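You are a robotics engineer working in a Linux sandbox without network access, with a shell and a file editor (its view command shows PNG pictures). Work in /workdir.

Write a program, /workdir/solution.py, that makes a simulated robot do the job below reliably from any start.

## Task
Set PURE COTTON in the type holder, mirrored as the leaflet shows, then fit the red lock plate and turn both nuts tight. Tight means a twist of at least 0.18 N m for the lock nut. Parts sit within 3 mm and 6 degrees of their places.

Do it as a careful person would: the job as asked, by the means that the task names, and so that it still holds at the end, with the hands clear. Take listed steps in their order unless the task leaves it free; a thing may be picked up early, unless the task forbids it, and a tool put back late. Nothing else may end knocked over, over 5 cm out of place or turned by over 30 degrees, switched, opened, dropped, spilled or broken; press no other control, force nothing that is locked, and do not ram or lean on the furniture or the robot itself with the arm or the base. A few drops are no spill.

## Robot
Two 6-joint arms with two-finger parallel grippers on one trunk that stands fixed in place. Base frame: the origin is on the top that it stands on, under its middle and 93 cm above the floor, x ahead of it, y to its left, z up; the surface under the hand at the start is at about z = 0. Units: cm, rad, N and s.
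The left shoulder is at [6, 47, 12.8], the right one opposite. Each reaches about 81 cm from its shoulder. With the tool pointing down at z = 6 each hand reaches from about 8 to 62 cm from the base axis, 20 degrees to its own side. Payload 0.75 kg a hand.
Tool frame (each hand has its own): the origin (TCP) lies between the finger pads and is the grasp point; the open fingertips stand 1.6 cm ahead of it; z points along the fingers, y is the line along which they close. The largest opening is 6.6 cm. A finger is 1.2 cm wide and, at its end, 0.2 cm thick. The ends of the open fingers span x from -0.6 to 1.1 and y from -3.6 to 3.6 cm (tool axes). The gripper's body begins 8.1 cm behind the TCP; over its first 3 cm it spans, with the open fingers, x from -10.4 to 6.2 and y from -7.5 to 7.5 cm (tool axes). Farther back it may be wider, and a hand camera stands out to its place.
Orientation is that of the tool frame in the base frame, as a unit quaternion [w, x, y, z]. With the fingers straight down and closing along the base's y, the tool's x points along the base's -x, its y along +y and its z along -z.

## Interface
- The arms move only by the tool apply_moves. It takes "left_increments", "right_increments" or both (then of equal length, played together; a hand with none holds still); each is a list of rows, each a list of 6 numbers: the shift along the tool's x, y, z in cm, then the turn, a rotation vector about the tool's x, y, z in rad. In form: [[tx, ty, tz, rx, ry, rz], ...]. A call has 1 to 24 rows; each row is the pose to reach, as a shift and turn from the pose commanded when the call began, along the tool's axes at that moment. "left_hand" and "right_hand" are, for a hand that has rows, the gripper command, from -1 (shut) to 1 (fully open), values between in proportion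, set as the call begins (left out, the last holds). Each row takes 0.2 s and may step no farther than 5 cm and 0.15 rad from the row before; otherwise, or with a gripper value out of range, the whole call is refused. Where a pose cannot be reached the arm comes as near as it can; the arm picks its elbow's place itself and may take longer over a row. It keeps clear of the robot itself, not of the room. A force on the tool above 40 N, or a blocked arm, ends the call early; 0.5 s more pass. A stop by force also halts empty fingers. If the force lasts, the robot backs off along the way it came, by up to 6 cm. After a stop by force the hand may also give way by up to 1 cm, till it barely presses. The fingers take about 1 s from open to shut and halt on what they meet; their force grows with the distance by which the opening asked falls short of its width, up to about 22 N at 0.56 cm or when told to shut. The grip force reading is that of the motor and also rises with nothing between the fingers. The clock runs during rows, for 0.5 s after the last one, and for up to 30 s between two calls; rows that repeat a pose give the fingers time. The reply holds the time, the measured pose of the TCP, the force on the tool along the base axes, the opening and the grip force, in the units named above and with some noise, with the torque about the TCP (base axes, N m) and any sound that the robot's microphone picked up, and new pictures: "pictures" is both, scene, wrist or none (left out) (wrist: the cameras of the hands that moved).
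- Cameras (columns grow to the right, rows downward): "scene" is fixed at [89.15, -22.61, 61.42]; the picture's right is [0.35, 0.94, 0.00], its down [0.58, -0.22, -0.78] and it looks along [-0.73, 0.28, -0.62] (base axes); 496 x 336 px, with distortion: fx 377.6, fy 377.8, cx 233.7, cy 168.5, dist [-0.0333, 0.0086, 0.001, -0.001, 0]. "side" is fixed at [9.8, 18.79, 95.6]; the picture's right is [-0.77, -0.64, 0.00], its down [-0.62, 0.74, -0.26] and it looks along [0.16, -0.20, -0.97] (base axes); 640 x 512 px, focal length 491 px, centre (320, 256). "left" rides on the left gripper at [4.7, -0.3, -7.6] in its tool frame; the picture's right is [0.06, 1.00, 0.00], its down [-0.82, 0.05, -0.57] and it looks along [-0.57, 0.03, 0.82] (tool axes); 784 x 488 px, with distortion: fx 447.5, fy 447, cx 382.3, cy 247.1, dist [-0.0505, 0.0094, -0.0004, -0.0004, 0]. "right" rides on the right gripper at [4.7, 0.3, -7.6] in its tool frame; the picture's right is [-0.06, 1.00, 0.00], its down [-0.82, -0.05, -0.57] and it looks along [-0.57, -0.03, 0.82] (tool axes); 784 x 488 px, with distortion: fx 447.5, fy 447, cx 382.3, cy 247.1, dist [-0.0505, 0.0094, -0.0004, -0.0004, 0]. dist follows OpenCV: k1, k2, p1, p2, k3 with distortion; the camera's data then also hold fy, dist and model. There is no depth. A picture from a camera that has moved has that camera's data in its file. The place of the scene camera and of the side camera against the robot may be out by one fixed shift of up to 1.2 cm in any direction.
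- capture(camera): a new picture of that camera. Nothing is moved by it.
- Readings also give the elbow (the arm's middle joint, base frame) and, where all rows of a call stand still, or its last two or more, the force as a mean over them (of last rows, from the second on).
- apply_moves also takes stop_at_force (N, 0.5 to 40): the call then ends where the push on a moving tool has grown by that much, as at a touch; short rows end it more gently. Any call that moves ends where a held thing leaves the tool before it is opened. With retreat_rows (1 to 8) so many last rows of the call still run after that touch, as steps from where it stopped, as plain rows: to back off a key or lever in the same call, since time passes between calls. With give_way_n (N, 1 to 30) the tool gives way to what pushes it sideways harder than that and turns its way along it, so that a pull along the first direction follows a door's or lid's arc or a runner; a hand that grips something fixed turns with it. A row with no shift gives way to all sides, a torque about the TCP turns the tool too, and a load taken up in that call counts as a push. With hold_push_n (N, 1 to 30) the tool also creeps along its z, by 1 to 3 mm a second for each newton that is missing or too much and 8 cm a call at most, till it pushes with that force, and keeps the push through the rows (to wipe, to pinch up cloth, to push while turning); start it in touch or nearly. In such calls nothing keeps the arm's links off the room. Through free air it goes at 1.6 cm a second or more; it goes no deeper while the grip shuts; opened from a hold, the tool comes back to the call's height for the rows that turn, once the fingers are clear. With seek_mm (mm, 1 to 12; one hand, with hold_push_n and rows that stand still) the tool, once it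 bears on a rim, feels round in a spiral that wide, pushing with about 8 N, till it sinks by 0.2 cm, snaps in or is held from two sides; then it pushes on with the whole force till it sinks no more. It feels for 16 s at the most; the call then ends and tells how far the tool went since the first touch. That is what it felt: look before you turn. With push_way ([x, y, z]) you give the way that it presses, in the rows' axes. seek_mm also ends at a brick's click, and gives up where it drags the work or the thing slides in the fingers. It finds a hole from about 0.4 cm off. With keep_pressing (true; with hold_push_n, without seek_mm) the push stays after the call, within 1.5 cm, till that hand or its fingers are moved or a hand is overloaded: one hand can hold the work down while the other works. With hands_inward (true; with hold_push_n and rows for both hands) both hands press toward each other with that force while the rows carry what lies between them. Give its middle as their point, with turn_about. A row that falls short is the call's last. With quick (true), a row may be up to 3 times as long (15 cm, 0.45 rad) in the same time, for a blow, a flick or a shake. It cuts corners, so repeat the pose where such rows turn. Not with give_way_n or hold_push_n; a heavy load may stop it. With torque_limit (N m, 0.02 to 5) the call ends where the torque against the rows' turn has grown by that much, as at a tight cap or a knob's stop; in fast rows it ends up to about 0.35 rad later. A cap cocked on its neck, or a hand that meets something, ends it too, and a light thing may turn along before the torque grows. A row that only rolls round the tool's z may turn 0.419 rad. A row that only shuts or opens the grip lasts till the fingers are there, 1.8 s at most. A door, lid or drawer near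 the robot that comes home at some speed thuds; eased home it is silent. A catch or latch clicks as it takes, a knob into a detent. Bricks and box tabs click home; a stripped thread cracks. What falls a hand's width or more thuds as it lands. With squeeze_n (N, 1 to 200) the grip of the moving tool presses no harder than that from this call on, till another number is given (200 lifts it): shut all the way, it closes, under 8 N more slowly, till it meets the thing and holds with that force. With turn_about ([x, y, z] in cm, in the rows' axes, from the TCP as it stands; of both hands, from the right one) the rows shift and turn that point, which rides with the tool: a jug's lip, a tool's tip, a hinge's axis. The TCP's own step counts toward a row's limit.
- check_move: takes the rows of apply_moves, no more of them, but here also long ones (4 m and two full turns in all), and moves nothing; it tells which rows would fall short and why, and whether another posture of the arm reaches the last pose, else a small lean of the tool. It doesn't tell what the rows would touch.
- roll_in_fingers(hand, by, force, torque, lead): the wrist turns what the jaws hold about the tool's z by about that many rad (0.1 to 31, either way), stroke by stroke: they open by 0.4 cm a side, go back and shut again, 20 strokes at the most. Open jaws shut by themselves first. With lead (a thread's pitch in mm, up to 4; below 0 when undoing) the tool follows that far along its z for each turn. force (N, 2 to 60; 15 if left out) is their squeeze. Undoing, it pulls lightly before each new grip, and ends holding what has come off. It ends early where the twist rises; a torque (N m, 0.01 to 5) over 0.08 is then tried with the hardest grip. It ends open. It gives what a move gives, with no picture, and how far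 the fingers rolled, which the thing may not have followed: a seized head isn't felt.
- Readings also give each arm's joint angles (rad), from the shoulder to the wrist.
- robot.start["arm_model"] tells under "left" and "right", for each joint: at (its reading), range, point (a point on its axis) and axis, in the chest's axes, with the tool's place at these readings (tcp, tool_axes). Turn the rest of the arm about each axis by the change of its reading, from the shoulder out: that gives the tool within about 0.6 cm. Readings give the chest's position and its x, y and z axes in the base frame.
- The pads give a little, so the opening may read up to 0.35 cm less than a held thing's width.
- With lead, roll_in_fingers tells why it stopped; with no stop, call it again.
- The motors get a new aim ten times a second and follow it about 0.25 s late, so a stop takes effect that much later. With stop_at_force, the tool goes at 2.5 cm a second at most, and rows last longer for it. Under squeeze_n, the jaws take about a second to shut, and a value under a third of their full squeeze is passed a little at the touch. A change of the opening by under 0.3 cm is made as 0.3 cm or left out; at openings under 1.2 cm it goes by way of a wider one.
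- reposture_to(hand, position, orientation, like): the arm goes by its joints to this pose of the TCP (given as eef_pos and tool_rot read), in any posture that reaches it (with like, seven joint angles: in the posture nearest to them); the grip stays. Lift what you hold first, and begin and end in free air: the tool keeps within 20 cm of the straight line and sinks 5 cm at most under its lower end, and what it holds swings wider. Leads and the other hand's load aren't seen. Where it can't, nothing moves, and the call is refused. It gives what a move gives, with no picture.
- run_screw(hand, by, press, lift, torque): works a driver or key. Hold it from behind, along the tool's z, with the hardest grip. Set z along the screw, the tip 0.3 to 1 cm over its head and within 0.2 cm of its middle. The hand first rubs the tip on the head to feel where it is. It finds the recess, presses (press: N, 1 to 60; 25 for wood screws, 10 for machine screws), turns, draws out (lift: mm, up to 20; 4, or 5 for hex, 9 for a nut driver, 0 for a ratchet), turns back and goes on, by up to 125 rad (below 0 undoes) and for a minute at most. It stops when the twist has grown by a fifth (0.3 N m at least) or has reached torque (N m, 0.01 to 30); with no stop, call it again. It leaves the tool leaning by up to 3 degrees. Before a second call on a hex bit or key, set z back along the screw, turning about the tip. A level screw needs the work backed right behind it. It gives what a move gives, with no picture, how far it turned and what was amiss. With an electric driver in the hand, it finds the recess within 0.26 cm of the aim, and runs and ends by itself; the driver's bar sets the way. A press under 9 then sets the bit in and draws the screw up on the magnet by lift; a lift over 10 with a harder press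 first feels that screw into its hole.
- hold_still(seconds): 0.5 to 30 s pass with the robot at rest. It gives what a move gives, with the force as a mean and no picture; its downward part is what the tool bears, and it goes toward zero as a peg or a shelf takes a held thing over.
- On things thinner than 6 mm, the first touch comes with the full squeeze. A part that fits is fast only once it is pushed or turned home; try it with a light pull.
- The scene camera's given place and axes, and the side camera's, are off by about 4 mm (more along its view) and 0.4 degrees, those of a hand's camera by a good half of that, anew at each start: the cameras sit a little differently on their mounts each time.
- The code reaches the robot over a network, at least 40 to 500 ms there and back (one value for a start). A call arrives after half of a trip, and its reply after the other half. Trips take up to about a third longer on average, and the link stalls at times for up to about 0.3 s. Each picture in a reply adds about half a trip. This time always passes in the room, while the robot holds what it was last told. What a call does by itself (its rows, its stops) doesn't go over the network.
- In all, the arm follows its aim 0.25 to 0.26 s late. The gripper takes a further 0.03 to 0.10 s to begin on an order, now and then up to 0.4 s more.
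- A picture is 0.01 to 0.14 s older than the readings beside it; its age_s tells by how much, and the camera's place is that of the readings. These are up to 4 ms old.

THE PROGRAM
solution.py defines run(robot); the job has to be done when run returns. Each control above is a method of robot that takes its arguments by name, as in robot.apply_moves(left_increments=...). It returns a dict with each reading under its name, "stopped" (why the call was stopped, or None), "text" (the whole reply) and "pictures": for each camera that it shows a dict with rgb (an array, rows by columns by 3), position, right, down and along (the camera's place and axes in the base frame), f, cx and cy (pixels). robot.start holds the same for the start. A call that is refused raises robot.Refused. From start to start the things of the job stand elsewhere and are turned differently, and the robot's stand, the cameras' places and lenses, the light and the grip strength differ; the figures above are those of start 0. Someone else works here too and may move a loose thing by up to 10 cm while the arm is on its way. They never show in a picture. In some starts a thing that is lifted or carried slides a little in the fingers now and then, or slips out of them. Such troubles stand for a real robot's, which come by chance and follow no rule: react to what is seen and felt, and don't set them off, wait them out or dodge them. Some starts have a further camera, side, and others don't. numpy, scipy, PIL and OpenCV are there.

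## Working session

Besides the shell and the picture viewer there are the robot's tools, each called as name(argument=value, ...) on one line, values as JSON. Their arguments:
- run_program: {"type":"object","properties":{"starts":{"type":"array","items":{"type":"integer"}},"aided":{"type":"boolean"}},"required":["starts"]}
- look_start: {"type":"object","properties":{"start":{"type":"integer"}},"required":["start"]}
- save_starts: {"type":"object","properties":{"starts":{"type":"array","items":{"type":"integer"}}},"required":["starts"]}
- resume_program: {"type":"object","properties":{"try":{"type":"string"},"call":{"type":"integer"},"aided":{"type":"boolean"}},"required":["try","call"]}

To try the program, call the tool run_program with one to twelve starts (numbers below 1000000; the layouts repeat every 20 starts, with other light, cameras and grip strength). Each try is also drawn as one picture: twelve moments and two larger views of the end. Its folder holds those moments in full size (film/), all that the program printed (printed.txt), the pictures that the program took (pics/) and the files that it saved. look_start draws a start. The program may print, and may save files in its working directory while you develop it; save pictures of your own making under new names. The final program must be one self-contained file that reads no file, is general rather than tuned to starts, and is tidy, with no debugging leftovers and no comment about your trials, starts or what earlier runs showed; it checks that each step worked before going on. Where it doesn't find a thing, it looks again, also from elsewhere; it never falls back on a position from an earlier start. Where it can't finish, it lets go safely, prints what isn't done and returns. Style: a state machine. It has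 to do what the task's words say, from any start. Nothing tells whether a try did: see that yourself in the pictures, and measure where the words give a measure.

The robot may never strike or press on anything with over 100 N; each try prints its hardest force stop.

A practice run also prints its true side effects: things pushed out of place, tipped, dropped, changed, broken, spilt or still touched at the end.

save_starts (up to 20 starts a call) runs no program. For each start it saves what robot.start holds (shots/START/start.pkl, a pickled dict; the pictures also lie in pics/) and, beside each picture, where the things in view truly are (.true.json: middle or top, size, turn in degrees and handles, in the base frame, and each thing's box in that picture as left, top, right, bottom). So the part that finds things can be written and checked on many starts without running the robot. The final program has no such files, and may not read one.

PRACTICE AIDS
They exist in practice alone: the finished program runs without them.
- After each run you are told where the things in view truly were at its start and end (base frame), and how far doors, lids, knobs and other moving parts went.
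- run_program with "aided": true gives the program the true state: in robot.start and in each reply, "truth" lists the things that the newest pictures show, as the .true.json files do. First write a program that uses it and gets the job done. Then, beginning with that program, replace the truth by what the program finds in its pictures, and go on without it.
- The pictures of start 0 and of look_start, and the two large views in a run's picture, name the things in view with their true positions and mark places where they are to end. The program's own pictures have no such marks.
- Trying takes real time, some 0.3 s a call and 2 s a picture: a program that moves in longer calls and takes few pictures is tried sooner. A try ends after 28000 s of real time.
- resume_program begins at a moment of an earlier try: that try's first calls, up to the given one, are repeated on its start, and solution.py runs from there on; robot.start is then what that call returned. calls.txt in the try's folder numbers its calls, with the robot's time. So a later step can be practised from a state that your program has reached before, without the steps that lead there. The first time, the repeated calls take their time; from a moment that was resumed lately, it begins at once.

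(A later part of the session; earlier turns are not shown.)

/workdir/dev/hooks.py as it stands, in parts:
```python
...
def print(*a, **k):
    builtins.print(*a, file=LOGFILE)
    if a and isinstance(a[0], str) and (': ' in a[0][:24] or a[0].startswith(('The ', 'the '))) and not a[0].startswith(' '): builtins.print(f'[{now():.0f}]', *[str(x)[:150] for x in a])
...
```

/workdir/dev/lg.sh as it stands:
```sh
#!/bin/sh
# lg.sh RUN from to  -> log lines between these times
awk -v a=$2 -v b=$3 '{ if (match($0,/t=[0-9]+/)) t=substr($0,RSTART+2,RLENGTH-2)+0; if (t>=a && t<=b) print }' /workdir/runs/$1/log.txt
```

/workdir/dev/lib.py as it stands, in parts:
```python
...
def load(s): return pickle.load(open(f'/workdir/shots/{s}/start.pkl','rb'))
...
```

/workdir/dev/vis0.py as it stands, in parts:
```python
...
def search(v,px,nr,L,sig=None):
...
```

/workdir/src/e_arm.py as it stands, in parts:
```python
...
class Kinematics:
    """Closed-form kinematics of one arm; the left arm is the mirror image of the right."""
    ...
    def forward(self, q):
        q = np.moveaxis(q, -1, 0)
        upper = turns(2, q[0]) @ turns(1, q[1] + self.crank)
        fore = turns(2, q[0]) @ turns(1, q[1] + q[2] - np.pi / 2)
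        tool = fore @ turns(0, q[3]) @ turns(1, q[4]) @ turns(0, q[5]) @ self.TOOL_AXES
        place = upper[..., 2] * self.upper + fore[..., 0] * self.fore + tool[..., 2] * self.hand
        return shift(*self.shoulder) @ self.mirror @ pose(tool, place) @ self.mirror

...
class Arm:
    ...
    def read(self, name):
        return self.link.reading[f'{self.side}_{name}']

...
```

View /workdir/view/a.png

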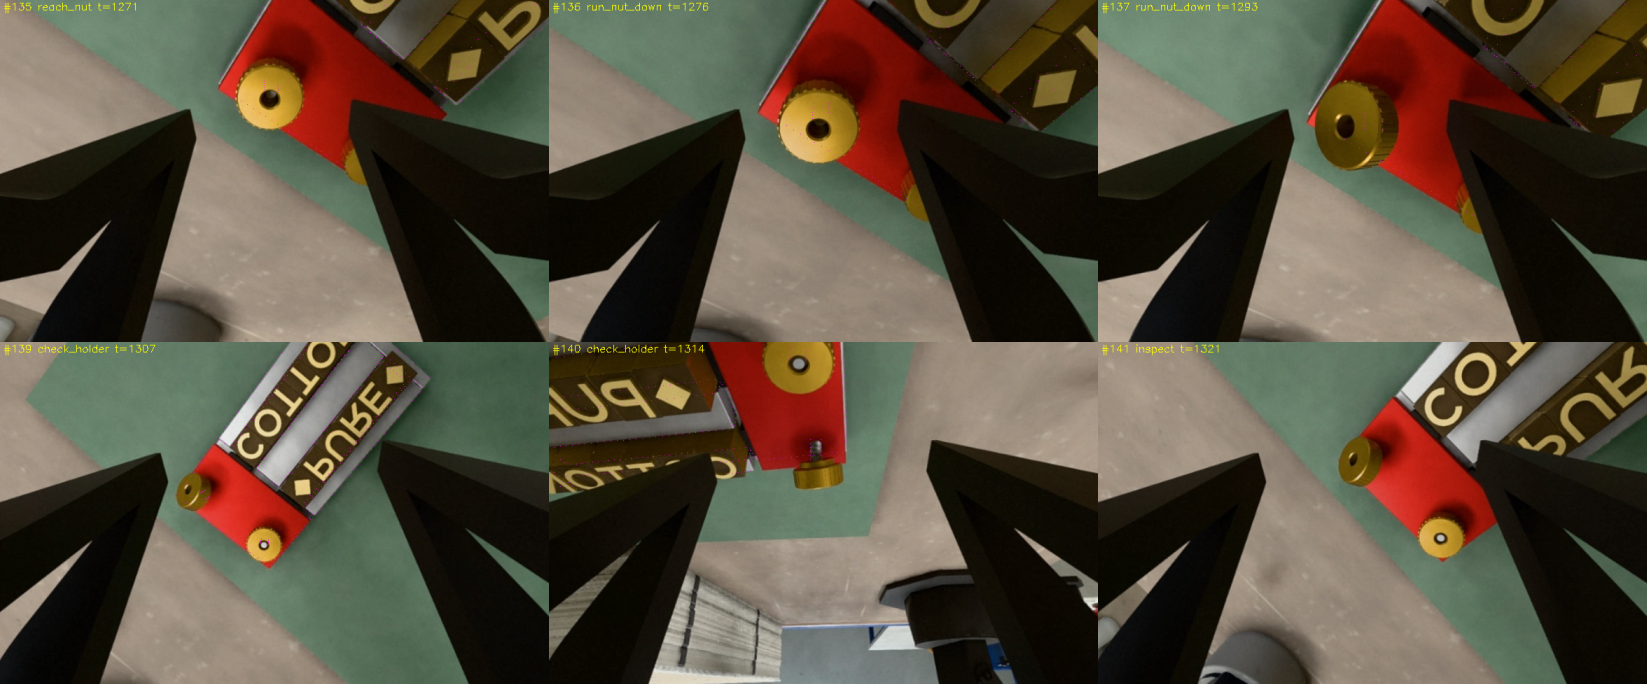

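```bash
cd /workdir; bash dev/lg.sh 031_start163 1000 1150 | cut -c1-170; sed -n 1,200p src/b_shapes.py | grep -n -i "stud\|nut\|FLOOR\|TIP" 
```

```text
         nudge miss [ 0.07 -0.02 -0.04]  F [-2. -3.  0.] t=1000
         nudge miss [ 0.07 -0.    0.  ] trim F [ 4.  7. -3.] t=1001
         nudge miss [ 0.01 -0.03  0.06] trim F [ 6. 14. -3.] t=1003
        steer [ 0.01 -0.05  0.02]
         nudge miss [-0.04 -0.01 -0.08]  F [ -7. -16.   6.] t=1005
        steer [-0.04 -0.01 -0.08]
   look #114 right t=1005
      load 0.86 n55 vs plan [ 0.14 -0.03  0.4  -0.08 -3.63 -0.  ] gap 2.41
      holder 0.92 off [ 0.01  0.05  0.1  -0.11 -0.   -0.02] at [32.67  5.6 ] -176.7 true [33.0, 6.0] -176.0
release t=1005 cpu=60 right
         nudge miss [ 0.14  0.16 -0.52]  F [-3. -7. -0.] t=1010
   look #115 right t=1012
      holder 0.84 off [ 0.   -0.05  0.15  0.02 -0.27  0.01] at [32.66  5.64] -176.7 true [33.0, 6.0] -176.0
      place lock nut 0.80 n89 off [-0.01 -0.01  0.68 -0.01 -0.14 -0.  ]
reach_nut t=1012 cpu=61 right
   look #116 right t=1016
      holder 0.85 off [-0.03 -0.    0.12 -0.01  0.23  0.32] at [32.69  5.65] -176.4 true [33.0, 6.0] -176.0
         nudge miss [-0.12 -0.11  0.24]  F [ -6. -12.   2.] t=1019
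         nudge miss [ 0.03  0.06 -0.11]  F [ 7. 12. -4.] t=1021
        steer [ 0.03  0.06 -0.11]
run_nut_down t=1021 cpu=61 right
         roll -0.00 -> None q5 -2.60 twist -0.04 gap 4.77 z 6.58 t=1022
   look #117 right t=1022
      holder 0.81 off [-0.02  0.09  0.09  0.17  0.24 -0.2 ] at [32.72  5.56] -176.6 true [33.0, 6.0] -176.0
         nudge miss [-0.1  -0.2   0.38]  F [ 1. -1.  1.] t=1026
         nudge miss [-0.01 -0.02 -0.49]  F [-4. -9.  0.] t=1027
         nudge miss [0.01 0.18 0.03]  F [ 1.  3. -4.] t=1029
         nudge miss [-0.04  0.1  -0.  ] trim F [-5. -9.  1.] t=1031
         nudge miss [-0.05  0.    0.  ] trim F [-2. -4.  0.] t=1032
        steer [-0.07  0.    0.04]
         shut gap 2.37 gf 22.2
         roll 5.20 -> None q5 2.60 twist 0.05 gap 2.37 z 5.35 t=1040
run_nut_down t=1042 cpu=62 right
         roll -5.20 -> None q5 -2.60 twist -0.02 gap 4.77 z 5.54 t=1047
   look #118 right t=1047
      holder 0.72 off [ 0.1  -0.03  0.12  0.1  -0.16 -0.26] at [32.61  5.58] -176.8 true [33.0, 6.0] -176.0
        steer [-0.05 -0.08  0.16]
         shut gap 2.33 gf 21.9
         roll 5.20 -> None q5 2.60 twist 0.04 gap 2.33 z 5.45 t=1058
run_nut_down t=1060 cpu=62 right
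         roll -5.20 -> None q5 -2.60 twist -0.07 gap 4.85 z 5.51 t=1064
   look #119 right t=1064
      holder 0.80 off [-0.04  0.    0.09  0.15  0.01  0.29] at [32.66  5.58] -176.5 true [33.0, 5.9] -176.0
        steer [ 0.06 -0.09  0.17]
         shut gap 2.33 gf 22.2
         roll 5.20 -> None q5 2.60 twist 0.03 gap 2.33 z 5.45 t=1077
run_nut_down t=1079 cpu=62 right
         roll -5.20 -> None q5 -2.60 twist -0.06 gap 4.85 z 5.59 t=1083
   look #120 right t=1083
      holder 0.80 off [ 0.02  0.01  0.07  0.05  0.13 -0.11] at [32.63  5.57] -176.7 true [33.0, 5.9] -176.0
         nudge miss [ 0.06 -0.11  0.3 ]  F [ 1.  5. -1.] t=1085
         nudge miss [ 0.12  0.03 -0.17]  F [ 0. -0. -2.] t=1087
         nudge miss [-0.1   0.03  0.  ] trim F [-3. -7.  0.] t=1089
        steer [-0.1   0.06 -0.17]
         shut gap 2.37 gf 22.3
         roll 5.20 -> None q5 2.60 twist 0.04 gap 2.33 z 5.15 t=1100
run_nut_down t=1102 cpu=63 right
         roll -5.20 -> None q5 -2.60 twist 0.01 gap 4.85 z 5.03 t=1106
   look #121 right t=1106
      holder 0.80 off [-0.08  0.    0.08  0.17  0.42  0.34] at [32.71  5.57] -176.3 true [33.0, 5.9] -176.0
         nudge miss [-0.01  0.08 -0.08]  F [ 5. 11. -3.] t=1108
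        steer [-0.01  0.08 -0.08]
         shut gap 2.37 gf 22.3
         roll 5.20 -> None q5 2.60 twist 0.07 gap 2.33 z 5.29 t=1118
run_nut_down t=1120 cpu=63 right
         roll -5.20 -> None q5 -2.60 twist -0.01 gap 4.85 z 5.35 t=1123
   look #122 right t=1123
      holder 0.80 off [-0.    0.03  0.12  0.06  0.29 -0.2 ] at [32.71  5.54] -176.5 true [33.0, 5.9] -176.0
         nudge miss [-0.05  0.1   0.06] trim F [ 2.  3. -2.] t=1126
        steer [-0.05  0.03  0.08]
         shut gap 2.37 gf 22.7
         roll 5.20 -> None q5 2.60 twist 0.10 gap 2.33 z 5.33 t=1136
run_nut_down t=1138 cpu=64 right
         roll -5.20 -> None q5 -2.60 twist -0.03 gap 4.85 z 5.50 t=1142
   look #123 right t=1142
      holder 0.82 off [-0.01 -0.    0.16  0.04  0.41  0.12] at [32.72  5.55] -176.4 true [33.0, 5.9] -176.0
        steer [-0.02 -0.1   0.15]
         shut gap 2.37 gf 22.6
43:    lines += [((RAIL_END, -1.06, z), (RAIL_END, 1.06, z)) for z in (FLOOR, RAIL)]
44:    boxes = [((-length, -width, 0), (length, width, FLOOR)), ((wall_back, -outer, 0), (WALL_X, outer, wall)),
48:        lines += [((s * length, -width, z), (s * length, width, z)) for z in (0, FLOOR)]
49:        lines += [((-length, s * width, z), (length, s * width, z)) for z in (0, FLOOR)]
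51:                  for y, z in ((outer, RAIL), (3.455, RAIL), (1.06, RAIL), (3.41, FLOOR), (1.1, FLOOR))]
52:        lines += [((RAIL_END, s * y, FLOOR), (RAIL_END, s * y, RAIL)) for y in (3.45, 1.06)]
53:        lines += [((RAIL_END, s * 3.45, z), (RAIL_END, s * outer, z)) for z in (FLOOR, RAIL)]
54:        lines += [((WALL_X, s * 1.1, FLOOR), (WALL_X, s * 3.41, FLOOR))]
56:    return Shape(lines, boxes, posts=[(STUD_X, s * STUD_Y, 0.285, FLOOR + 0.5, 2.9) for s in (1, -1)], spacing=0.35)
81:    place; their tips go `depth` beyond its middle.
94:    low, high = np.multiply(size, (-0.5, -0.5, 0)), np.multiply(size, (0.5, 0.5, 1))
115:    holes = [((PLATE_HOLE_X, s * STUD_Y, height), 0.36, 16) for s in (1, -1)]
120:def nut_kind(collar, radius=1.24, height=1.3, collar_height=0.33):
121:    """A knurled nut that stands on a narrower collar."""
129:    return Kind('lock nut', (2.5, 2.5, height), shape, hull, closings, len(closings), 0.25, 30 * DEG)
135:# The holder's x runs from its end wall to its studs; heights count from its underside.
136:FLOOR, RAIL, WALL_X, RAIL_END, ROW_Y = 1.0, 1.9, -8.0, 3.32, 2.257
137:STUD_X, STUD_Y, STUD_TOP = 7.16, 2.81, 3.1
140:PLATE, NUT, BLOCK = plate_kind(), nut_kind(COLLAR_RADIUS), block_kind((2.05, 2.05, 2.15))
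141:NUT_COLLAR = Shape(rings=[(0 * Z, COLLAR_RADIUS, 28)])
157:# Each row from the holder's end wall toward the studs, and the side of the holder that it is on.
161:TIP = np.array([0.3, 0, 1.62])
170:FINGER_POINTS = np.array([np.add(tip, t * np.subtract(root, tip)) for t in (0, 0.1, 0.22, 0.4, 0.6, 0.8, 1) for tip, root in [
```

```bash
cd /workdir; for r in runs/031_*; do echo $r; grep -A14 "^reach_nut" $r/log.txt | grep -m2 "roll 5\.\|roll 4\." | cut -c1-120;  grep "place lock nut" $r/log.txt | head -1; done; cat dev/nutlog.py; cat dev/exp.py | head -60
```

```text
runs/031_start160
         roll 5.20 -> None q5 2.61 twist 0.05 gap 2.4 z 5.30 t=831
         roll 5.20 -> None q5 2.60 twist 0.04 gap 2.4 z 5.29 t=1082
      place lock nut 0.79 n89 off [-0.02 -0.01  0.58  0.03 -0.11 -0.  ]
runs/031_start161
         roll 5.20 -> None q5 2.60 twist 0.11 gap 2.33 z 5.37 t=755
         roll 5.20 -> None q5 2.60 twist 0.10 gap 2.38 z 5.26 t=939
      place lock nut 0.87 n91 off [ 0.05 -0.15  1.12  1.86  0.31 -0.  ]
runs/031_start162
         roll 5.20 -> None q5 -2.60 twist 0.02 gap 2.32 z 5.19 t=671
         roll 5.20 -> None q5 -2.60 twist 0.10 gap 2.38 z 5.29 t=834
      place lock nut 0.74 n89 off [-0.01 -0.03  0.62  0.04 -0.01 -0.  ]
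runs/031_start163
         roll 5.20 -> None q5 2.60 twist 0.04 gap 2.41 z 5.95 t=1287
      place lock nut 0.80 n89 off [-0.01 -0.01  0.68 -0.01 -0.14 -0.  ]
runs/031_start164
         roll 5.20 -> None q5 2.60 twist 0.11 gap 2.34 z 5.36 t=975
         roll 5.20 -> None q5 2.60 twist 0.08 gap 2.34 z 5.35 t=1163
      place lock nut 0.87 n89 off [ 0.01 -0.15  1.09  1.87  0.12 -0.  ]
runs/031_start165
         roll 5.20 -> None q5 2.60 twist 0.11 gap 2.37 z 5.16 t=805
         roll 5.20 -> None q5 2.60 twist 0.06 gap 2.33 z 5.39 t=994
      place lock nut 0.77 n84 off [-0.01 -0.04  0.94  0.08 -0.03  0.  ]
runs/031_start166
         roll 5.20 -> None q5 2.60 twist 0.06 gap 2.33 z 5.19 t=1027
         roll 5.20 -> None q5 2.59 twist 0.09 gap 2.33 z 5.13 t=1278
      place lock nut 0.82 n90 off [-0.01  0.01  0.6   0.07 -0.15  0.  ]
runs/031_start167
         roll 5.20 -> None q5 2.60 twist 0.05 gap 2.31 z 5.28 t=841
         roll 5.20 -> None q5 2.59 twist 0.03 gap 2.39 z 5.19 t=1054
      place lock nut 0.75 n89 off [ 0.02  0.01  0.62  0.1   0.06 -0.  ]
runs/031_start168
         roll 5.20 -> None q5 2.60 twist 0.07 gap 2.36 z 5.29 t=1634
         roll 5.20 -> None q5 2.59 twist 0.00 gap 2.36 z 5.34 t=1824
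      place lock nut 0.85 n88 off [-0.05 -0.13  1.    1.67 -0.37  0.01]
runs/031_start179
         roll 5.20 -> None q5 2.60 twist 0.06 gap 2.37 z 5.23 t=890
         roll 5.20 -> None q5 2.60 twist 0.09 gap 2.34 z 5.30 t=1111
      place lock nut 0.79 n90 off [ 0.01 -0.03  0.63  0.19 -0.05 -0.  ]
import pickle,sys,glob,numpy as np
for run in sys.argv[1:]:
    V=pickle.load(open(glob.glob(f'/workdir/runs/{run}')[0]+'/views.pkl','rb'))
    for i,d in enumerate(V):
        if d['state'] in('reach_nut','run_nut_down','tighten_nut') or i>len(V)-4:
            T=d['truth'] or []; h=next((t for t in T if 'holder' in t['name']),None)
            print(run,i,d['state'],round(d['time']),h and h['yaw'],[(t['centre'],t['yaw']) for t in T if 'nut' in t['name']])
import sys; sys.path.insert(0,'/workdir/dev')
from lib import *
DOWN=np.diag([-1.,1,-1])
def toolR(yaw=0,pitch=0): return rot(Z*yaw*DEG)@DOWN@rot(Y*pitch*DEG)
class Rec:
    """logs every call"""
    def __init__(s,robot): s._r=robot; s.log=[]; s.start=robot.start; s.Refused=robot.Refused; s.tag=''; s.truth={}; s.note(robot.start)
    def note(s,r):
        if r.get('truth'): s.last_truth=r['truth']
    def __getattr__(s,n):
        f=getattr(s._r,n)
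        def g(**k):
            r=f(**k); s.note(r); s.log.append((s.tag,n,k,{a:b for a,b in r.items() if a!='pictures'})); return r
        return g
class E:
    def __init__(s,robot,cal=None):
        s.robot=Rec(robot); s.link=Link(s.robot); s.cal=Calibration(); s.views=[]
        if cal: s.cal.mean,s.cal.covariance=pickle.load(open(cal,'rb'))
        s.arms={h:Arm(h,s.link,s.cal) for h in('left','right')}
        s.things=robot.start.get('truth')
        if not cal:
            for h,a in s.arms.items(): print('mount',h,a.calibrate_mount(robot.start['pictures'][h]))
            t=s.find('holder')[0]; s.cal.put_holder(flat_pose(*t['centre'][:2],0,t['yaw']*DEG),1.)
    def find(s,n): return [t for t in s.things if n in t['name']]
    def look(s,a,tag=''):
        v=a.look(); v.tag=tag; v.gap=a.gap; v.mount=a.mount(); v.tool=a.tool; v.q=a.read_joints(); v.cmd=a.command; v.readp=a.read_pose()
        s.views.append({k:x for k,x in v.__dict__.items() if k not in('tone','camera_model','_strength')}); s.views[-1]['truth']=s.robot.last_truth
        return v
    def see_holder(s,a,tag='cal',cover=(),v=None):
        v=v or s.look(a,tag); cal=s.cal
        predict=lambda m: inv(cal.holder(m))@v.camera_model(m)
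        sp=cal.spread(predict); b=Body(HOLDER,cal.holder()); d=norm(v.pose[:3,3]-b.pose[:3,3])
        reach=int(np.clip(2.5*v.focal[0]*np.hypot(sp[:2].max()/d,sp[3:5].max()),9,66)); n=int(2.5*sp[5]/(1.5*DEG))
        best=(0,None,None)
        for g in camera_guesses(v,[b],reach,np.arange(-n,n+1)*1.5*DEG,4,cover):
            c,info=fit(v,[b],sp*2,(10,7,5,3,2,2) if reach>25 else (5,3,2,2),g,cover)
            if b.score>best[0]: best=(b.score,c,info)
        ok=best[0]>.6 and cal.update(predict,inv(b.pose)@best[1],best[2],cal.PLAY)
        print(tag,a.side,'reach',reach,n,'score %.2f'%best[0],ok,'miss',pose_to_twist(inv(v.pose)@best[1])*[1,1,1,57,57,57],'holder',cal.mean[24:]*[1,1,57.3])
        s.views[-1]['fitted']=best[1]; s.views[-1]['holder']=b.pose
        return best
    def aim(s,a,p,R,dist,row=110):
        ray=a.mount()[:3,:3]@unit(np.array([0,(row-247)/447,1]))
        return pose(R,np.array(p)-R@(a.mount()[:3,3]+ray*dist))
    def park(s,a): a.move(pose(toolR(0),[24,30 if a.side=='left' else -30,20]))
    def calibrate(s,a):
        H=s.cal.holder()[:3,3]; base=np.degrees(np.arctan2(*(H-a.kinematics.shoulder)[1::-1]))
        for yaw,pitch,roll,d in((0,10,0,24),(-70,0,12,20),(-140,15,0,22),(-30,25,-15,19),(70,0,-12,19),(140,15,0,22)):
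            R=toolR(base+yaw,pitch)@rot(X*roll*DEG); T=s.aim(a,H+Z,R,d)
            if not a.can_reach(T): print('skip',yaw); continue
            a.move(T); s.see_holder(a)
    def save(s):
        pickle.dump(s.views,open('views.pkl','wb')); pickle.dump(s.robot.log,open('calls.pkl','wb')); pickle.dump((s.cal.mean,s.cal.covariance),open('cal.pkl','wb'))
def loadviews(run):
    out=[]
    for d in pickle.load(open(f'/workdir/runs/{run}/views.pkl','rb')):
        v=View.__new__(View); v.__dict__.update(d); v.tone=np.sqrt(v.rgb.astype(np.float32)+12); v._strength=None; out.append(v)
    return out
def rect(v,T,xs,ys,axes=(0,1)):
    g=np.zeros((len(ys),len(xs),3)); g[...,axes[0]]=xs[None]; g[...,axes[1]]=ys[:,None]
```

```bash
cd /workdir/dev; cat > t50.py <<'E'
from exp import *
M=pickle.load(open(f'/workdir/runs/{sys.argv[1]}/moves.pkl','rb'))
st=pickle.load(open('/workdir/shots/3/start.pkl','rb'))
np.set_printoptions(precision=1,suppress=True,linewidth=200)
for m in M:
    if float(sys.argv[2])<=m['t']<=float(sys.argv[3]):
        K=Kinematics(m['side'],st)
        print(f"{m['t']:.1f} {m['state']:13} n{len(m['rows']):2} q-cmd mrad {1000*(m['q']-m['cmd'])} read {np.round(K.forward(m['q'])[:3,3],2).tolist()} cmdz {K.forward(m['cmd'])[2,3]:.2f} F {m['F']} {m['stopped']}")
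E
python3 t50.py 031_start163 1255 1300; echo; python3 t50.py 031_start163 1012 1110
```

```text
1257.4 set_part      n 5 q-cmd mrad [  0.8  14.2  -6.   -1.3   2.  -13.6] read [24.82, 8.35, 5.89] cmdz 6.52 F [0.7, -0.2, -3.4] None
1259.1 set_part      n 4 q-cmd mrad [  0.9  12.   -3.7  -0.3   2.2 -14.2] read [24.81, 8.25, 5.87] cmdz 6.46 F [-1.7, -8.2, -3.9] None
1261.0 set_part      n 5 q-cmd mrad [  0.7  10.4  -2.3  -0.5   2.4 -14.1] read [24.76, 8.2, 5.31] cmdz 5.85 F [-0.5, -2.6, -5.3] None
1263.7 release       n 3 q-cmd mrad [ -0.3  10.4  -4.3   3.5   3.4 -16.1] read [24.75, 8.23, 5.37] cmdz 5.85 F [-1.3, -2.3, -3.7] None
1266.1 release       n 7 q-cmd mrad [  1.8   3.1   9.8   0.1  -1.  -10.8] read [24.69, 8.09, 9.92] cmdz 10.43 F [-3.5, -14.2, -5.5] None
1268.1 release       n 3 q-cmd mrad [  1.8   1.1   7.8   1.1   0.  -10.8] read [24.68, 8.12, 10.1] cmdz 10.43 F [1.9, 5.9, 0.5] None
1271.4 reach_nut     n 6 q-cmd mrad [  2.8 -11.8  11.5  -4.6  -6.6 -16. ] read [25.31, 8.62, 8.39] cmdz 8.04 F [-8.7, -23.6, -3.7] None
1274.9 reach_nut     n 7 q-cmd mrad [  1.8   1.4  21.5  -0.2 -14.3 -12.6] read [25.29, 8.68, 6.08] cmdz 6.81 F [4.9, 13.8, 0.9] None
1276.4 run_nut_down  n 3 q-cmd mrad [  1.8   1.4  23.5  -0.2 -14.3 -15. ] read [25.28, 8.65, 6.02] cmdz 6.81 F [4.0, 12.8, 0.6] None
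1279.5 run_nut_down  n 6 q-cmd mrad [  1.2   5.2  14.2  -2.8  -5.5 -13.5] read [25.31, 8.59, 4.79] cmdz 5.53 F [-4.0, -13.7, -5.1] None
1281.6 run_nut_down  n 4 q-cmd mrad [  1.2   3.2  18.2  -2.8 -10.5 -13.5] read [25.32, 8.62, 4.79] cmdz 5.53 F [7.3, 19.8, 1.8] None
1286.9 run_nut_down  n22 q-cmd mrad [  1.2   3.2  -0.8  -2.8  -1.5 -20.5] read [25.38, 8.81, 5.37] cmdz 5.53 F [1.6, 3.4, 0.5] None
1288.9 run_nut_down  n 3 q-cmd mrad [  1.2   3.2 -11.8  -2.8  10.5 -17.5] read [25.37, 8.78, 5.7] cmdz 5.53 F [-8.7, -22.4, -3.5] None
1292.8 run_nut_down  n15 q-cmd mrad [ 1.2  3.2 -4.8 -4.8  5.5 -9. ] read [25.4, 8.73, 5.49] cmdz 5.53 F [-6.9, -21.8, -4.9] None
1295.5 recover       n 3 q-cmd mrad [ 3.2  5.2 -6.8 -4.8  5.5 -9. ] read [25.29, 8.8, 5.43] cmdz 5.53 F [5.3, 15.1, 3.1] None
1297.2 recover       n 3 q-cmd mrad [ 5.2  3.2  6.2 -4.8 -1.5 -9. ] read [25.15, 8.74, 5.15] cmdz 5.53 F [6.5, 18.5, 3.6] None
1299.6 recover       n 7 q-cmd mrad [  3.2  14.6   2.6  -2.   -2.5 -13.8] read [25.15, 8.79, 9.36] cmdz 10.30 F [-1.2, -0.7, -3.5] None

1012.2 release       n 3 q-cmd mrad [ 2.5 11.6  7.5 -9.6 -1.2  4.4] read [25.47, 2.84, 8.94] cmdz 9.78 F [1.9, 7.6, -0.4] None
1015.5 reach_nut     n 6 q-cmd mrad [ 2.1 -8.  -5.8 -7.6  5.8  5. ] read [25.85, 3.27, 8.72] cmdz 8.11 F [-1.1, -3.4, 3.6] None
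1019.1 reach_nut     n 8 q-cmd mrad [  1.5  13.6 -10.4 -10.9   9.1   5.2] read [25.9, 3.32, 6.36] cmdz 6.78 F [5.2, 11.9, 2.2] None
1020.8 reach_nut     n 4 q-cmd mrad [ 1.1 14.7 -6.1 -9.3  8.6  6.5] read [25.77, 3.14, 6.0] cmdz 6.61 F [-6.1, -12.7, -4.0] None
1022.3 run_nut_down  n 3 q-cmd mrad [ 1.1 14.7 -8.1 -9.3 10.6  8. ] read [25.77, 3.15, 6.06] cmdz 6.61 F [-4.1, -8.8, -3.4] None
1025.6 run_nut_down  n 6 q-cmd mrad [  0.4  11.2 -13.7  -7.5   8.5   6.8] read [25.92, 3.34, 5.17] cmdz 5.37 F [-0.7, 0.5, 0.6] None
1027.3 run_nut_down  n 4 q-cmd mrad [ -0.3  23.  -14.8  -6.1   6.8   2.4] read [25.85, 3.17, 4.3] cmdz 5.10 F [3.0, 9.6, 0.2] None
1029.1 run_nut_down  n 4 q-cmd mrad [-0.9 12.6 -2.1 -7.7  2.7 -0.5] read [25.83, 2.97, 4.82] cmdz 5.44 F [-0.7, -2.7, -3.6] None
1030.8 run_nut_down  n 4 q-cmd mrad [ -0.6  14.8  -5.6 -11.    7.6   1.7] read [25.86, 3.04, 4.83] cmdz 5.45 F [4.3, 9.5, 1.1] None
1032.5 run_nut_down  n 4 q-cmd mrad [ -0.6  14.8  -5.6 -12.    5.8   2. ] read [25.9, 3.14, 4.83] cmdz 5.46 F [1.5, 3.6, 0.0] None
1034.7 run_nut_down  n 4 q-cmd mrad [ 1.4 14.8 -6.6 -9.   8.8  2. ] read [25.73, 3.17, 4.86] cmdz 5.46 F [-2.8, -8.5, -0.4] None
1040.5 run_nut_down  n22 q-cmd mrad [ 1.4 14.8 -5.6 -9.   5.8 -2. ] read [25.74, 3.2, 4.83] cmdz 5.46 F [3.4, 9.9, 2.3] None
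1042.5 run_nut_down  n 3 q-cmd mrad [ 1.4 12.8 -6.6 -9.   8.8  3. ] read [25.74, 3.18, 4.96] cmdz 5.46 F [-4.3, -11.9, -4.1] None
1046.7 run_nut_down  n16 q-cmd mrad [ 1.4 12.8 -8.6 -9.   7.8  3. ] read [25.76, 3.25, 5.02] cmdz 5.46 F [2.2, 5.9, 0.2] None
1049.8 run_nut_down  n 4 q-cmd mrad [-0.6 12.8 -6.6 -9.   5.8  3. ] read [25.86, 3.2, 4.97] cmdz 5.46 F [1.2, 5.5, 0.0] None
1058.4 run_nut_down  n22 q-cmd mrad [ 1.4 12.8 -5.6 -9.   3.8 -3. ] read [25.76, 3.25, 4.94] cmdz 5.46 F [2.1, 5.8, -0.4] None
1060.3 run_nut_down  n 3 q-cmd mrad [ 1.4 12.8 -5.6 -9.   3.8  2. ] read [25.76, 3.25, 4.94] cmdz 5.46 F [0.0, 0.4, -2.2] None
1064.3 run_nut_down  n15 q-cmd mrad [ 1.4 11.8 -5.6 -7.   5.8  8. ] read [25.71, 3.23, 4.99] cmdz 5.46 F [3.5, 10.3, 0.7] None
1067.7 run_nut_down  n 4 q-cmd mrad [-0.6 11.8 -3.6 -9.   5.8  8. ] read [25.83, 3.13, 4.93] cmdz 5.46 F [3.1, 10.2, 0.3] None
1076.6 run_nut_down  n22 q-cmd mrad [  1.4  11.8  -3.6 -11.    5.8   1. ] read [25.77, 3.16, 4.93] cmdz 5.46 F [-1.5, -4.5, 0.2] None
1078.7 run_nut_down  n 3 q-cmd mrad [  1.4  11.8  -5.6 -11.    5.8   1. ] read [25.79, 3.21, 4.99] cmdz 5.46 F [-3.6, -11.3, -5.3] None
1082.6 run_nut_down  n15 q-cmd mrad [ 1.4 11.8 -8.6 -7.   8.8  8. ] read [25.72, 3.25, 5.08] cmdz 5.46 F [-4.8, -14.7, -3.4] None
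1085.4 run_nut_down  n 4 q-cmd mrad [  1.2  14.9 -16.   -9.5  16.3   7.3] read [25.72, 3.25, 5.08] cmdz 5.41 F [-0.6, -4.8, -1.2] None
1087.1 run_nut_down  n 4 q-cmd mrad [ 2.4 15.1 -7.3 -9.5  9.5  8.5] read [25.67, 3.11, 4.61] cmdz 5.20 F [-0.3, 0.3, -1.6] None
1088.8 run_nut_down  n 4 q-cmd mrad [-0.1 15.  -9.  -9.3  9.9  6.6] read [25.88, 3.09, 4.61] cmdz 5.16 F [2.1, 7.6, 0.0] None
1090.9 run_nut_down  n 4 q-cmd mrad [ 1.9 15.  -9.  -9.3  9.9  6.6] read [25.78, 3.13, 4.61] cmdz 5.16 F [1.4, 3.7, 0.0] None
1099.8 run_nut_down  n22 q-cmd mrad [ 3.9 13.  -6.  -9.3  4.9 -0.4] read [25.69, 3.2, 4.64] cmdz 5.16 F [3.1, 8.1, 0.0] None
1101.6 run_nut_down  n 3 q-cmd mrad [ 3.9 13.  -6.  -9.3  4.9  4.6] read [25.69, 3.2, 4.64] cmdz 5.16 F [0.2, 1.5, -1.7] None
1105.8 run_nut_down  n16 q-cmd mrad [-0.1 13.  -2.  -8.3  4.9  6. ] read [25.83, 3.03, 4.52] cmdz 5.16 F [-3.4, -5.9, -2.8] None
1108.5 run_nut_down  n 4 q-cmd mrad [-0.3 12.2 -0.5 -9.4  2.   6.3] read [25.84, 3.04, 4.68] cmdz 5.32 F [-4.1, -11.4, -3.4] None
```

```bash
cd /workdir; sed -n 1,110p src/c_vision.py; bash dev/lg.sh 031_start163 170 240 | cut -c1-150
```

```text
# ---------------------------------------------------------------- pictures and edge fitting

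class View:
    """One undistorted picture. `pose` is the camera's (axes: right, down, along) in the base frame."""

    def __init__(self, picture):
        self.K = np.array([[picture['f'], 0, picture['cx']], [0, picture.get('fy', picture['f']), picture['cy']], [0, 0, 1.]])
        self.focal = np.array([self.K[0, 0], self.K[1, 1]])
        self.rgb = cv2.undistort(np.ascontiguousarray(picture['rgb']), self.K, np.array(picture.get('dist', np.zeros(5)), float))
        self.size = np.array(self.rgb.shape[1::-1])
        u, _, vt = np.linalg.svd(np.c_[picture['right'], picture['down'], picture['along']])
        self.pose = pose(u @ vt, picture['position'])
        self.tone = np.sqrt(self.rgb.astype(np.float32) + 12)
        self.clear = np.zeros(self.rgb.shape[:2], bool)
        self.clear[4:-4, 4:-4] = True
        self._strength = None
        self.sort_colours()

    def sort_colours(self):
        """Masks of the green mat, of brass and of the red plate; the mat sets the white balance.

        `warm` also takes in brass that glints, but the table too.
        """
        r, g, b = cv2.split(cv2.GaussianBlur(self.rgb.astype(np.float32), (0, 0), 0.8) + 4)
        green = (g > 1.1 * r) & (g > 1.03 * b)
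        if green.sum() > 2000:
            r, b = r * 0.72 / np.median(r[green] / g[green]), b * 0.78 / np.median(b[green] / g[green])
        self.grey = (r + g + b) / 3
        self.green = (g > 1.19 * r) & (g > 1.08 * b)
        self.red = (r > 1.9 * g) & (r > 1.9 * b)
        self.warm = (r > 1.16 * b + 2) & (r > 0.87 * g) & (g > 0.58 * r)
        self.brass = self.warm & (b < 0.77 * g - 5)

    def pixels(self, in_camera):
        return in_camera[..., :2] / np.maximum(in_camera[..., 2:], 0.3) * self.focal + self.K[:2, 2]

    def project(self, points):
        return self.pixels(apply(inv(self.pose), points))

    def on_plane(self, pixels, z):
        rays = (np.atleast_2d(pixels) - self.K[:2, 2]) / self.focal
        rays = np.c_[rays, np.ones(len(rays))] @ self.pose[:3, :3].T
        return self.pose[:3, 3] + rays * ((z - self.pose[2, 3]) / np.minimum(rays[:, 2:], -1e-3))

    def ground(self, z):
        """For each pixel, the point that it shows on the level z."""
        pixels = np.stack(np.meshgrid(*map(np.arange, self.size)), -1)
        return self.on_plane(pixels.reshape(-1, 2), z).reshape(*self.clear.shape, 3)

    def sample(self, image, pixels):
        grid = np.asarray(pixels, np.float32).reshape(-1, pixels.shape[-2], 2)
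        out = cv2.remap(image, grid, None, cv2.INTER_LINEAR, borderMode=cv2.BORDER_REPLICATE)
        return out.reshape(pixels.shape[:-1] + image.shape[2:])

    def sees(self, pixels):
        at = np.clip(np.round(pixels), 0, self.size - 1).astype(int)
        return self.clear[at[..., 1], at[..., 0]]

    def scale(self, point):
        """Pixels per cm at a point."""
        return self.focal[0] / max(apply(inv(self.pose), point)[2], 1)

    def shadow(self, points, margin=0):
        """The part of the picture that a convex thing with these corners fills, widened by some pixels."""
        mask = np.zeros(self.clear.shape, np.uint8)
        hull = cv2.convexHull(np.round(np.clip(self.project(points), -5000, 5000)).astype(np.int32))
        cv2.fillConvexPoly(mask, hull, 1)
        if margin >= 1:
            cv2.polylines(mask, [hull], True, 1, 2 * int(margin))
        return mask > 0

    def rectify(self, image, T, xs, ys):
        """The image as it lies on the xy plane of T (rows go with y), and where that plane is in sight."""
        pixels = self.project(apply(T, np.stack(np.meshgrid(xs, ys, [0.]), -1)[:, :, 0]))
        return self.sample(image.astype(np.float32), pixels), self.sees(pixels)

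    def edge_maps(self):
        """Half-size maps of how much like an edge each spot is, for eight directions of the edge's normal."""
        if self._strength is None:
            small = cv2.pyrDown(self.tone)
            gx, gy = cv2.Sobel(small, cv2.CV_32F, 1, 0) / 8, cv2.Sobel(small, cv2.CV_32F, 0, 1) / 8
            maps = []
            for angle in np.arange(8) * np.pi / 8:
                c, s = np.float32(np.cos(angle)), np.float32(np.sin(angle))
                g = np.maximum(norm(gx * c + gy * s) - 0.7 * norm(gy * c - gx * s), 0)
                maps.append(cv2.GaussianBlur(cv2.dilate(g / (g + 0.35), np.ones((2, 2))), (0, 0), 1.2))
            self._strength = np.array(maps)
        return self._strength

    def find_edges(self, pixels, normals, reach):
        """Offset along each normal to the likeliest edge within reach, and that edge's strength."""
        steps = np.arange(-reach - 1.5, reach + 1.51, 0.5)
        line = pixels[:, None] + steps[:, None] * normals[:, None]
        side = np.c_[-normals[:, 1], normals[:, 0]][:, None]
        profile = sum(self.sample(self.tone, line + k * side) for k in (-1.5, 0, 1.5)) / 3
        slope = norm(profile[:, 4:] - profile[:, :-4])
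        steps = steps[3:-3]
        before, here, after = slope[:, :-2], slope[:, 1:-1], slope[:, 2:]
        peaks = here * ((here >= after) & (here > before))
        best = (np.sqrt(peaks) * np.exp(-0.5 * (steps / (0.8 * reach)) ** 2)).argmax(1)
        at = np.arange(len(best)), best
        fine = 0.25 * (before[at] - after[at]) / np.minimum(before[at] - 2 * here[at] + after[at], -1e-6)
        return steps[best] + np.clip(fine, -0.5, 0.5), peaks[at]


class Body:
    """A shape at a pose, with how far (shift and turn along its own axes) a fit may move it.

    The pose is in the base frame, or in the camera's frame if the body is held.
    """
         nudge miss [-0.03  0.2  -0.48]  F [-11. -16.   2.] t=170
        steer [0.   0.08 0.21]
         nudge miss [ 0.14 -0.09 -0.17]  F [ -7. -11.  -1.] t=172
        steer [ 0.14 -0.09 -0.17]
pick t=172 cpu=12 right
         shut gap 2.11 gf 22.1
         nudge miss [ 0.15  0.18 -0.71]  F [-15. -22.   2.] t=177
set_part t=177 cpu=12 right
   look #28 right t=181
      load 0.96 n89 vs plan [-0.03  0.01  0.07 -0.03 -0.03  0.04] gap 2.11
      holder 0.88 off [-0.04 -0.09  0.1   0.39  0.29 -0.45] at [32.44  5.64] -176.7 true [32.8, 5.9] -176.0
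         nudge miss [-0.28  0.06  0.36]  F [ 8. 15. -5.] t=184
         nudge miss [ 0.02  0.06 -0.27] trim F [-0. -2. -2.] t=186
        steer [0.01 0.12 0.03]
   look #29 right t=186
      load 0.95 n89 vs plan [-0.03 -0.    0.09 -0.17 -0.07  0.02] gap 2.11
      holder 0.86 off [-0.05 -0.    0.13  0.41  0.26  0.01] at [32.49  5.64] -176.6 true [32.8, 5.9] -176.0
         nudge miss [-0.05  0.13 -0.09]  F [-13. -20.   1.] t=189
         nudge miss [ 0.1   0.06 -0.09] trim F [ 4.  7. -5.] t=190
        steer [ 0.05  0.06 -0.18]
         nudge miss [-0.04 -0.03  0.13]  F [-12. -17.   2.] t=192
         nudge miss [ 0.09 -0.27  0.77]  F [-4. -7.  3.] t=194
         nudge miss [ 0.11 -0.33  0.62]  F [ 1. -0.  1.] t=196
         nudge miss [ 0.06 -0.25  0.65]  F [ -6. -16.  12.] t=198
        steer [ 0.06 -0.25  0.65]
         nudge miss [ 0.1  -0.21  0.82]  F [ 1. -2.  9.] t=200
         nudge miss [ 0.06 -0.27  0.83]  F [ -6. -18.  18.] t=202
        steer [ 0.06 -0.27  0.83]
   look #30 right t=202
      load 0.77 n86 vs plan [-0.    0.02  0.12  0.14 -0.89  0.19] gap 2.11
      holder 0.88 off [-0.07 -0.04  0.1   0.49  0.88 -0.04] at [32.56  5.69] -176.7 true [32.8, 5.9] -176.0
set_part: the E has not gone in
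recover t=202 cpu=13 right
         nudge miss [-0.26  0.23 -3.09]  F [-13. -21.   3.] t=207
choose_for_load t=207 cpu=13 right
set_part t=207 cpu=13 right
   look #31 right t=209
      load 0.94 n90 vs plan [-0.03 -0.04  0.02 -1.    1.03  0.09] gap 2.15
      holder 0.86 off [ 0.07 -0.02  0.15  0.35  0.29  0.16] at [32.49  5.71] -176.5 true [32.9, 5.9] -176.0
         nudge miss [ 0.14  0.13 -0.62]  F [ -8. -11.   0.] t=212
         nudge miss [ 0.   -0.16  0.35]  F [ -8. -16.   2.] t=214
        steer [ 0.   -0.16  0.35]
   look #32 right t=214
      load 0.95 n90 vs plan [-0.03 -0.04  0.02 -1.2   1.05  0.07] gap 2.15
      holder 0.88 off [ 0.02  0.01  0.19  0.4   0.31 -0.14] at [32.47  5.7 ] -176.7 true [32.9, 5.9] -176.0
         nudge miss [ 0.21  0.26 -0.28]  F [ 5.  9. -4.] t=217
         nudge miss [-0.04 -0.06  0.13]  F [ 3.  5. -4.] t=219
         nudge miss [ 0.06  0.04 -0.34] trim F [-1. -3. -4.] t=221
        steer [ 0.02  0.04 -0.21]
         nudge miss [0.03 0.02 0.18]  F [-10. -17.   1.] t=222
         nudge miss [-0.02 -0.14  0.98]  F [-1. -2.  2.] t=225
         nudge miss [ 0.07 -0.29  0.5 ]  F [17. 25. -3.] t=227
         nudge miss [ 0.04 -0.33  0.58]  F [ -7. -15.   8.] t=228
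        steer [ 0.04 -0.33  0.58]
         nudge miss [ 0.04 -0.25  0.77]  F [ 9. 10.  4.] t=230
         nudge miss [-0.03 -0.21  0.73]  F [ -6. -15.  14.] t=232
        steer [-0.03 -0.21  0.73]
   look #33 right t=232
      load 0.79 n89 vs plan [-0.1  -0.03  0.14 -1.18  2.07  0.2 ] gap 2.15
      holder 0.86 off [-0.16  0.07  0.08  0.63  0.85 -0.02] at [32.63  5.64] -176.7 true [32.9, 5.9] -176.0
set_part: the E has not gone in
recover t=232 cpu=14 right
         nudge miss [-0.18  0.47 -1.65]  F [ 4.  7. -1.] t=237
choose_for_load t=237 cpu=14 right
put_aside t=237 cpu=14 right
```

```bash
cd /workdir; cat dev/notypes.py dev/flipnut.py; cat build.sh; cd dev; python3 t50.py 031_start163 190 235
```

```text
_lp = list_places
def list_places():
    P = _lp()[-3:]; P[0].after = []; return P
_lp = list_places
def list_places():
    P = _lp()[-3:]; P[0].after = []; return P
_conf = Bench.confirm
def _confirm(b, view, expected):
    part = _conf(b, view, expected); j = LOG['job']
    if part and part.kind is NUT and j.tries['pick'] in (1, 2):
        part.pose = part.pose @ pose(rot(X * np.pi), NUT.middle) @ shift(*-NUT.middle); print('      flipped', desc(part))
    return part
Bench.confirm = _confirm
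_cp = Job.choose_part
def _choose_part(j):
    if j.tries['pick'] == 2:
        odd = [p for p in j.bench.parts if not p.upright and norm(p.centre - j.plan.spot[:3, 3]) < 4 and not j.plan.place]
        if odd and not odd[0].sure:
            j.doubtful = odd[0]; return j.inspect
        if odd:
            j.plan = j.plan_for(odd, []); return j.approach
    return _cp(j)
Job.choose_part = _choose_part
#!/bin/sh
# build.sh            -> final solution.py ;  build.sh dev [extra.py] -> with logging hooks
cd /workdir
cat src/*.py > solution.py
if [ "$1" = dev ]; then cat dev/hooks.py $2 >> solution.py; fi
python3 -m py_compile solution.py
190.3 set_part      n 4 q-cmd mrad [-2.5 26.8 -6.  -7.3  9.6 -0.6] read [36.67, 4.4, 5.53] cmdz 6.94 F [-4.0, -7.4, -4.7] None
192.2 set_part      n 5 q-cmd mrad [-3.8 25.6 -9.  -5.2  9.3 -4.7] read [36.75, 4.48, 5.04] cmdz 6.29 F [10.8, 18.0, 2.2] None
194.0 set_part      n 4 q-cmd mrad [  0.8  17.3 -16.6  -7.4  13.3  -0.5] read [37.14, 4.73, 5.58] cmdz 6.10 F [3.6, 7.5, 2.7] None
196.0 set_part      n 5 q-cmd mrad [  3.8   9.3 -13.1  -6.6   6.   -0.3] read [37.12, 4.78, 5.43] cmdz 5.55 F [-1.4, 0.3, 1.1] None
198.1 set_part      n 5 q-cmd mrad [  4.9  10.8 -31.4  -4.5  18.7  -0.5] read [37.18, 4.71, 5.46] cmdz 5.12 F [5.3, 16.3, 12.3] None
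200.1 set_part      n 5 q-cmd mrad [  6.6  -4.8 -21.7  -2.8  12.3   1.5] read [37.14, 4.66, 5.38] cmdz 4.41 F [-1.0, 1.8, 9.3] None
202.0 set_part      n 5 q-cmd mrad [  8.2  -9.  -32.6  -1.2  18.1   2.9] read [37.18, 4.72, 5.39] cmdz 3.84 F [4.8, 18.4, 18.1] None
204.3 recover       n 3 q-cmd mrad [  8.2 -11.  -29.6  -1.2  17.1   0.9] read [37.17, 4.7, 5.42] cmdz 3.84 F [-2.5, 1.7, 13.0] None
206.7 recover       n 7 q-cmd mrad [  2.5  64.1 -66.2  -4.2  28.7 -12.6] read [37.48, 4.51, 6.81] cmdz 8.62 F [11.6, 22.2, 2.6] None
209.1 set_part      n 7 q-cmd mrad [ -3.5   8.4 -36.1  -2.7  20.7  -7.6] read [37.12, 4.52, 8.84] cmdz 8.22 F [-1.3, -2.8, 2.0] None
212.4 set_part      n 8 q-cmd mrad [ -0.2  26.1 -13.2  -4.8   6.1  -1.8] read [36.59, 4.42, 5.85] cmdz 6.98 F [7.1, 11.5, 0.1] None
214.4 set_part      n 5 q-cmd mrad [  0.6  43.8 -63.2  -3.8  37.6  -5.3] read [36.7, 4.7, 6.82] cmdz 7.49 F [7.3, 16.1, 2.0] None
217.2 set_part      n 5 q-cmd mrad [ 0.5 15.3 -2.4 -2.6  5.3 -4.3] read [36.5, 4.26, 5.45] cmdz 6.29 F [-4.3, -9.5, -3.5] None
218.9 set_part      n 4 q-cmd mrad [  0.7  26.8 -21.5  -3.7  15.4  -4. ] read [36.73, 4.59, 5.85] cmdz 6.79 F [-2.7, -4.8, -3.6] None
220.6 set_part      n 4 q-cmd mrad [ 0.6 25.4 -6.7 -1.9  5.8 -4.2] read [36.67, 4.49, 5.51] cmdz 6.83 F [1.3, 3.0, -3.7] None
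222.4 set_part      n 5 q-cmd mrad [ 1.  13.3  7.9 -2.8 -3.3 -0.8] read [36.66, 4.49, 5.11] cmdz 6.14 F [8.8, 17.3, 1.4] None
224.6 set_part      n 5 q-cmd mrad [  2.3   9.2 -14.4  -3.8  13.3  -1.5] read [37.25, 4.68, 5.8] cmdz 5.91 F [0.5, 2.0, 2.3] None
226.6 set_part      n 5 q-cmd mrad [  4.3  12.8 -28.2  -0.6  18.6  -4.2] read [37.16, 4.81, 5.32] cmdz 5.23 F [-15.1, -25.8, -3.3] None
228.4 set_part      n 4 q-cmd mrad [  6.    2.8 -22.5   1.4   8.5  -3.1] read [37.17, 4.84, 5.41] cmdz 4.88 F [5.9, 15.4, 8.2] None
230.3 set_part      n 5 q-cmd mrad [  7.8  -5.9 -25.1   1.5   9.6  -4.2] read [37.18, 4.77, 5.35] cmdz 4.22 F [-8.2, -10.7, 4.3] None
232.2 set_part      n 5 q-cmd mrad [  9.5  -9.9 -32.9  -1.9  12.7  -2.8] read [37.25, 4.74, 5.3] cmdz 3.68 F [4.7, 15.2, 13.8] None
234.7 recover       n 3 q-cmd mrad [  9.5 -11.9 -30.9   0.1  10.7  -2.8] read [37.22, 4.77, 5.36] cmdz 3.68 F [2.3, 13.4, 13.4] None
```

```bash
cd /workdir; cat > dev/t51.py <<'E'
import re,glob,sys,numpy as np
for f in sorted(glob.glob('/workdir/runs/'+sys.argv[1]+'*/log.txt')):
    L=open(f).read().split('\n'); out=[]
    for i,l in enumerate(L):
        if l.startswith('set_part'):
            blk=[]
            for k in L[i+1:]:
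                if not k.startswith(' '): break
                blk.append(k)
            st=[n for n,k in enumerate(blk) if k.strip().startswith('steer')]
            if len(st)<4: continue
            a,b=st[-3],st[-2]
            z=[float(re.search(r'\[(.*?)\]',k).group(1).split()[2]) for k in blk[a+1:b] if 'nudge' in k]
            if len(z)>1: out.append('%.2f>%.2f'%(z[0]+.4,max(z[1:])+.3))
    print(f.split('/')[-2],' '.join(out))
E
python3 dev/t51.py 031; python3 dev/t51.py 030
```

```text
031_start160 0.25>0.35 0.54>0.42 0.61>0.80 0.40>0.25 0.34>0.30 0.33>0.08 0.58>0.30 0.33>0.35 0.34>0.28 0.64>0.28 0.38>0.31 0.26>0.12 0.85>0.24
031_start161 0.39>0.01 0.25>0.32 0.32>0.34 0.63>0.21 0.39>0.03 0.34>0.32 0.44>0.30 0.49>0.26 0.32>0.37 0.03>0.29 0.08>0.26 0.06>0.28 0.77>0.30 0.94>0.30
031_start162 0.30>0.30 0.54>0.31 0.31>0.40 0.44>0.08 0.43>0.18 0.24>0.30 0.25>0.01 0.38>0.09 0.49>0.41 0.37>0.21 0.39>0.31 0.13>0.05
031_start163 0.59>0.23 0.53>1.07 0.58>1.28 0.49>0.28 0.41>0.39 0.50>0.89 0.31>0.50 0.24>0.15 0.16>0.35 0.52>0.30 0.41>0.39 0.52>0.36 0.54>0.31 0.36>0.36
031_start164 0.19>0.36 0.44>0.43 0.60>0.46 0.33>0.41 0.47>0.29 0.31>0.17 0.32>0.35 0.51>0.43 0.38>0.42 0.41>0.39 0.44>0.47 0.45>0.17 0.85>0.34
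031_start165 0.56>0.31 -0.02>0.42 0.42>0.39 0.21>0.27 0.37>0.37 0.21>0.26 0.64>0.02 0.36>0.41 0.37>0.06 0.53>0.18 0.45>0.29 0.61>0.44 0.90>0.15 0.90>0.48
031_start166 0.19>0.40 0.61>0.53 0.63>0.13 0.45>0.38 0.58>0.30 0.27>0.36 0.41>0.35 0.28>0.32 0.38>0.60 0.21>0.45 0.12>0.34 0.57>0.72
031_start167 0.44>0.09 0.30>0.34 0.41>0.12 0.35>0.42 0.42>0.35 0.47>0.32 0.60>0.37 0.57>0.16 0.35>0.07 0.11>0.25 0.49>0.38 0.40>0.30 0.95>0.35
031_start168 0.35>0.49 0.48>0.12 0.45>0.31 0.38>0.37 0.59>0.23 0.26>0.34 0.27>0.51 0.44>0.35 0.40>0.36 0.50>0.29 0.57>0.30 0.54>0.30
031_start179 0.43>0.43 0.33>0.11 0.40>0.39 0.38>0.34 0.48>0.31 0.20>0.45 0.25>0.33 0.27>0.42 0.24>0.35 0.65>0.29 0.51>0.35 0.42>0.31 0.75>0.30
030_start144 1.06>0.23 1.08>0.35 0.97>0.33
030_start145 0.91>0.22 0.78>0.31
030_start146 0.90>0.39 0.89>0.24
030_start147 1.01>0.30
030_start148 0.96>0.32 0.92>0.30
030_start149 0.96>0.33 1.07>0.46 1.04>0.30
```

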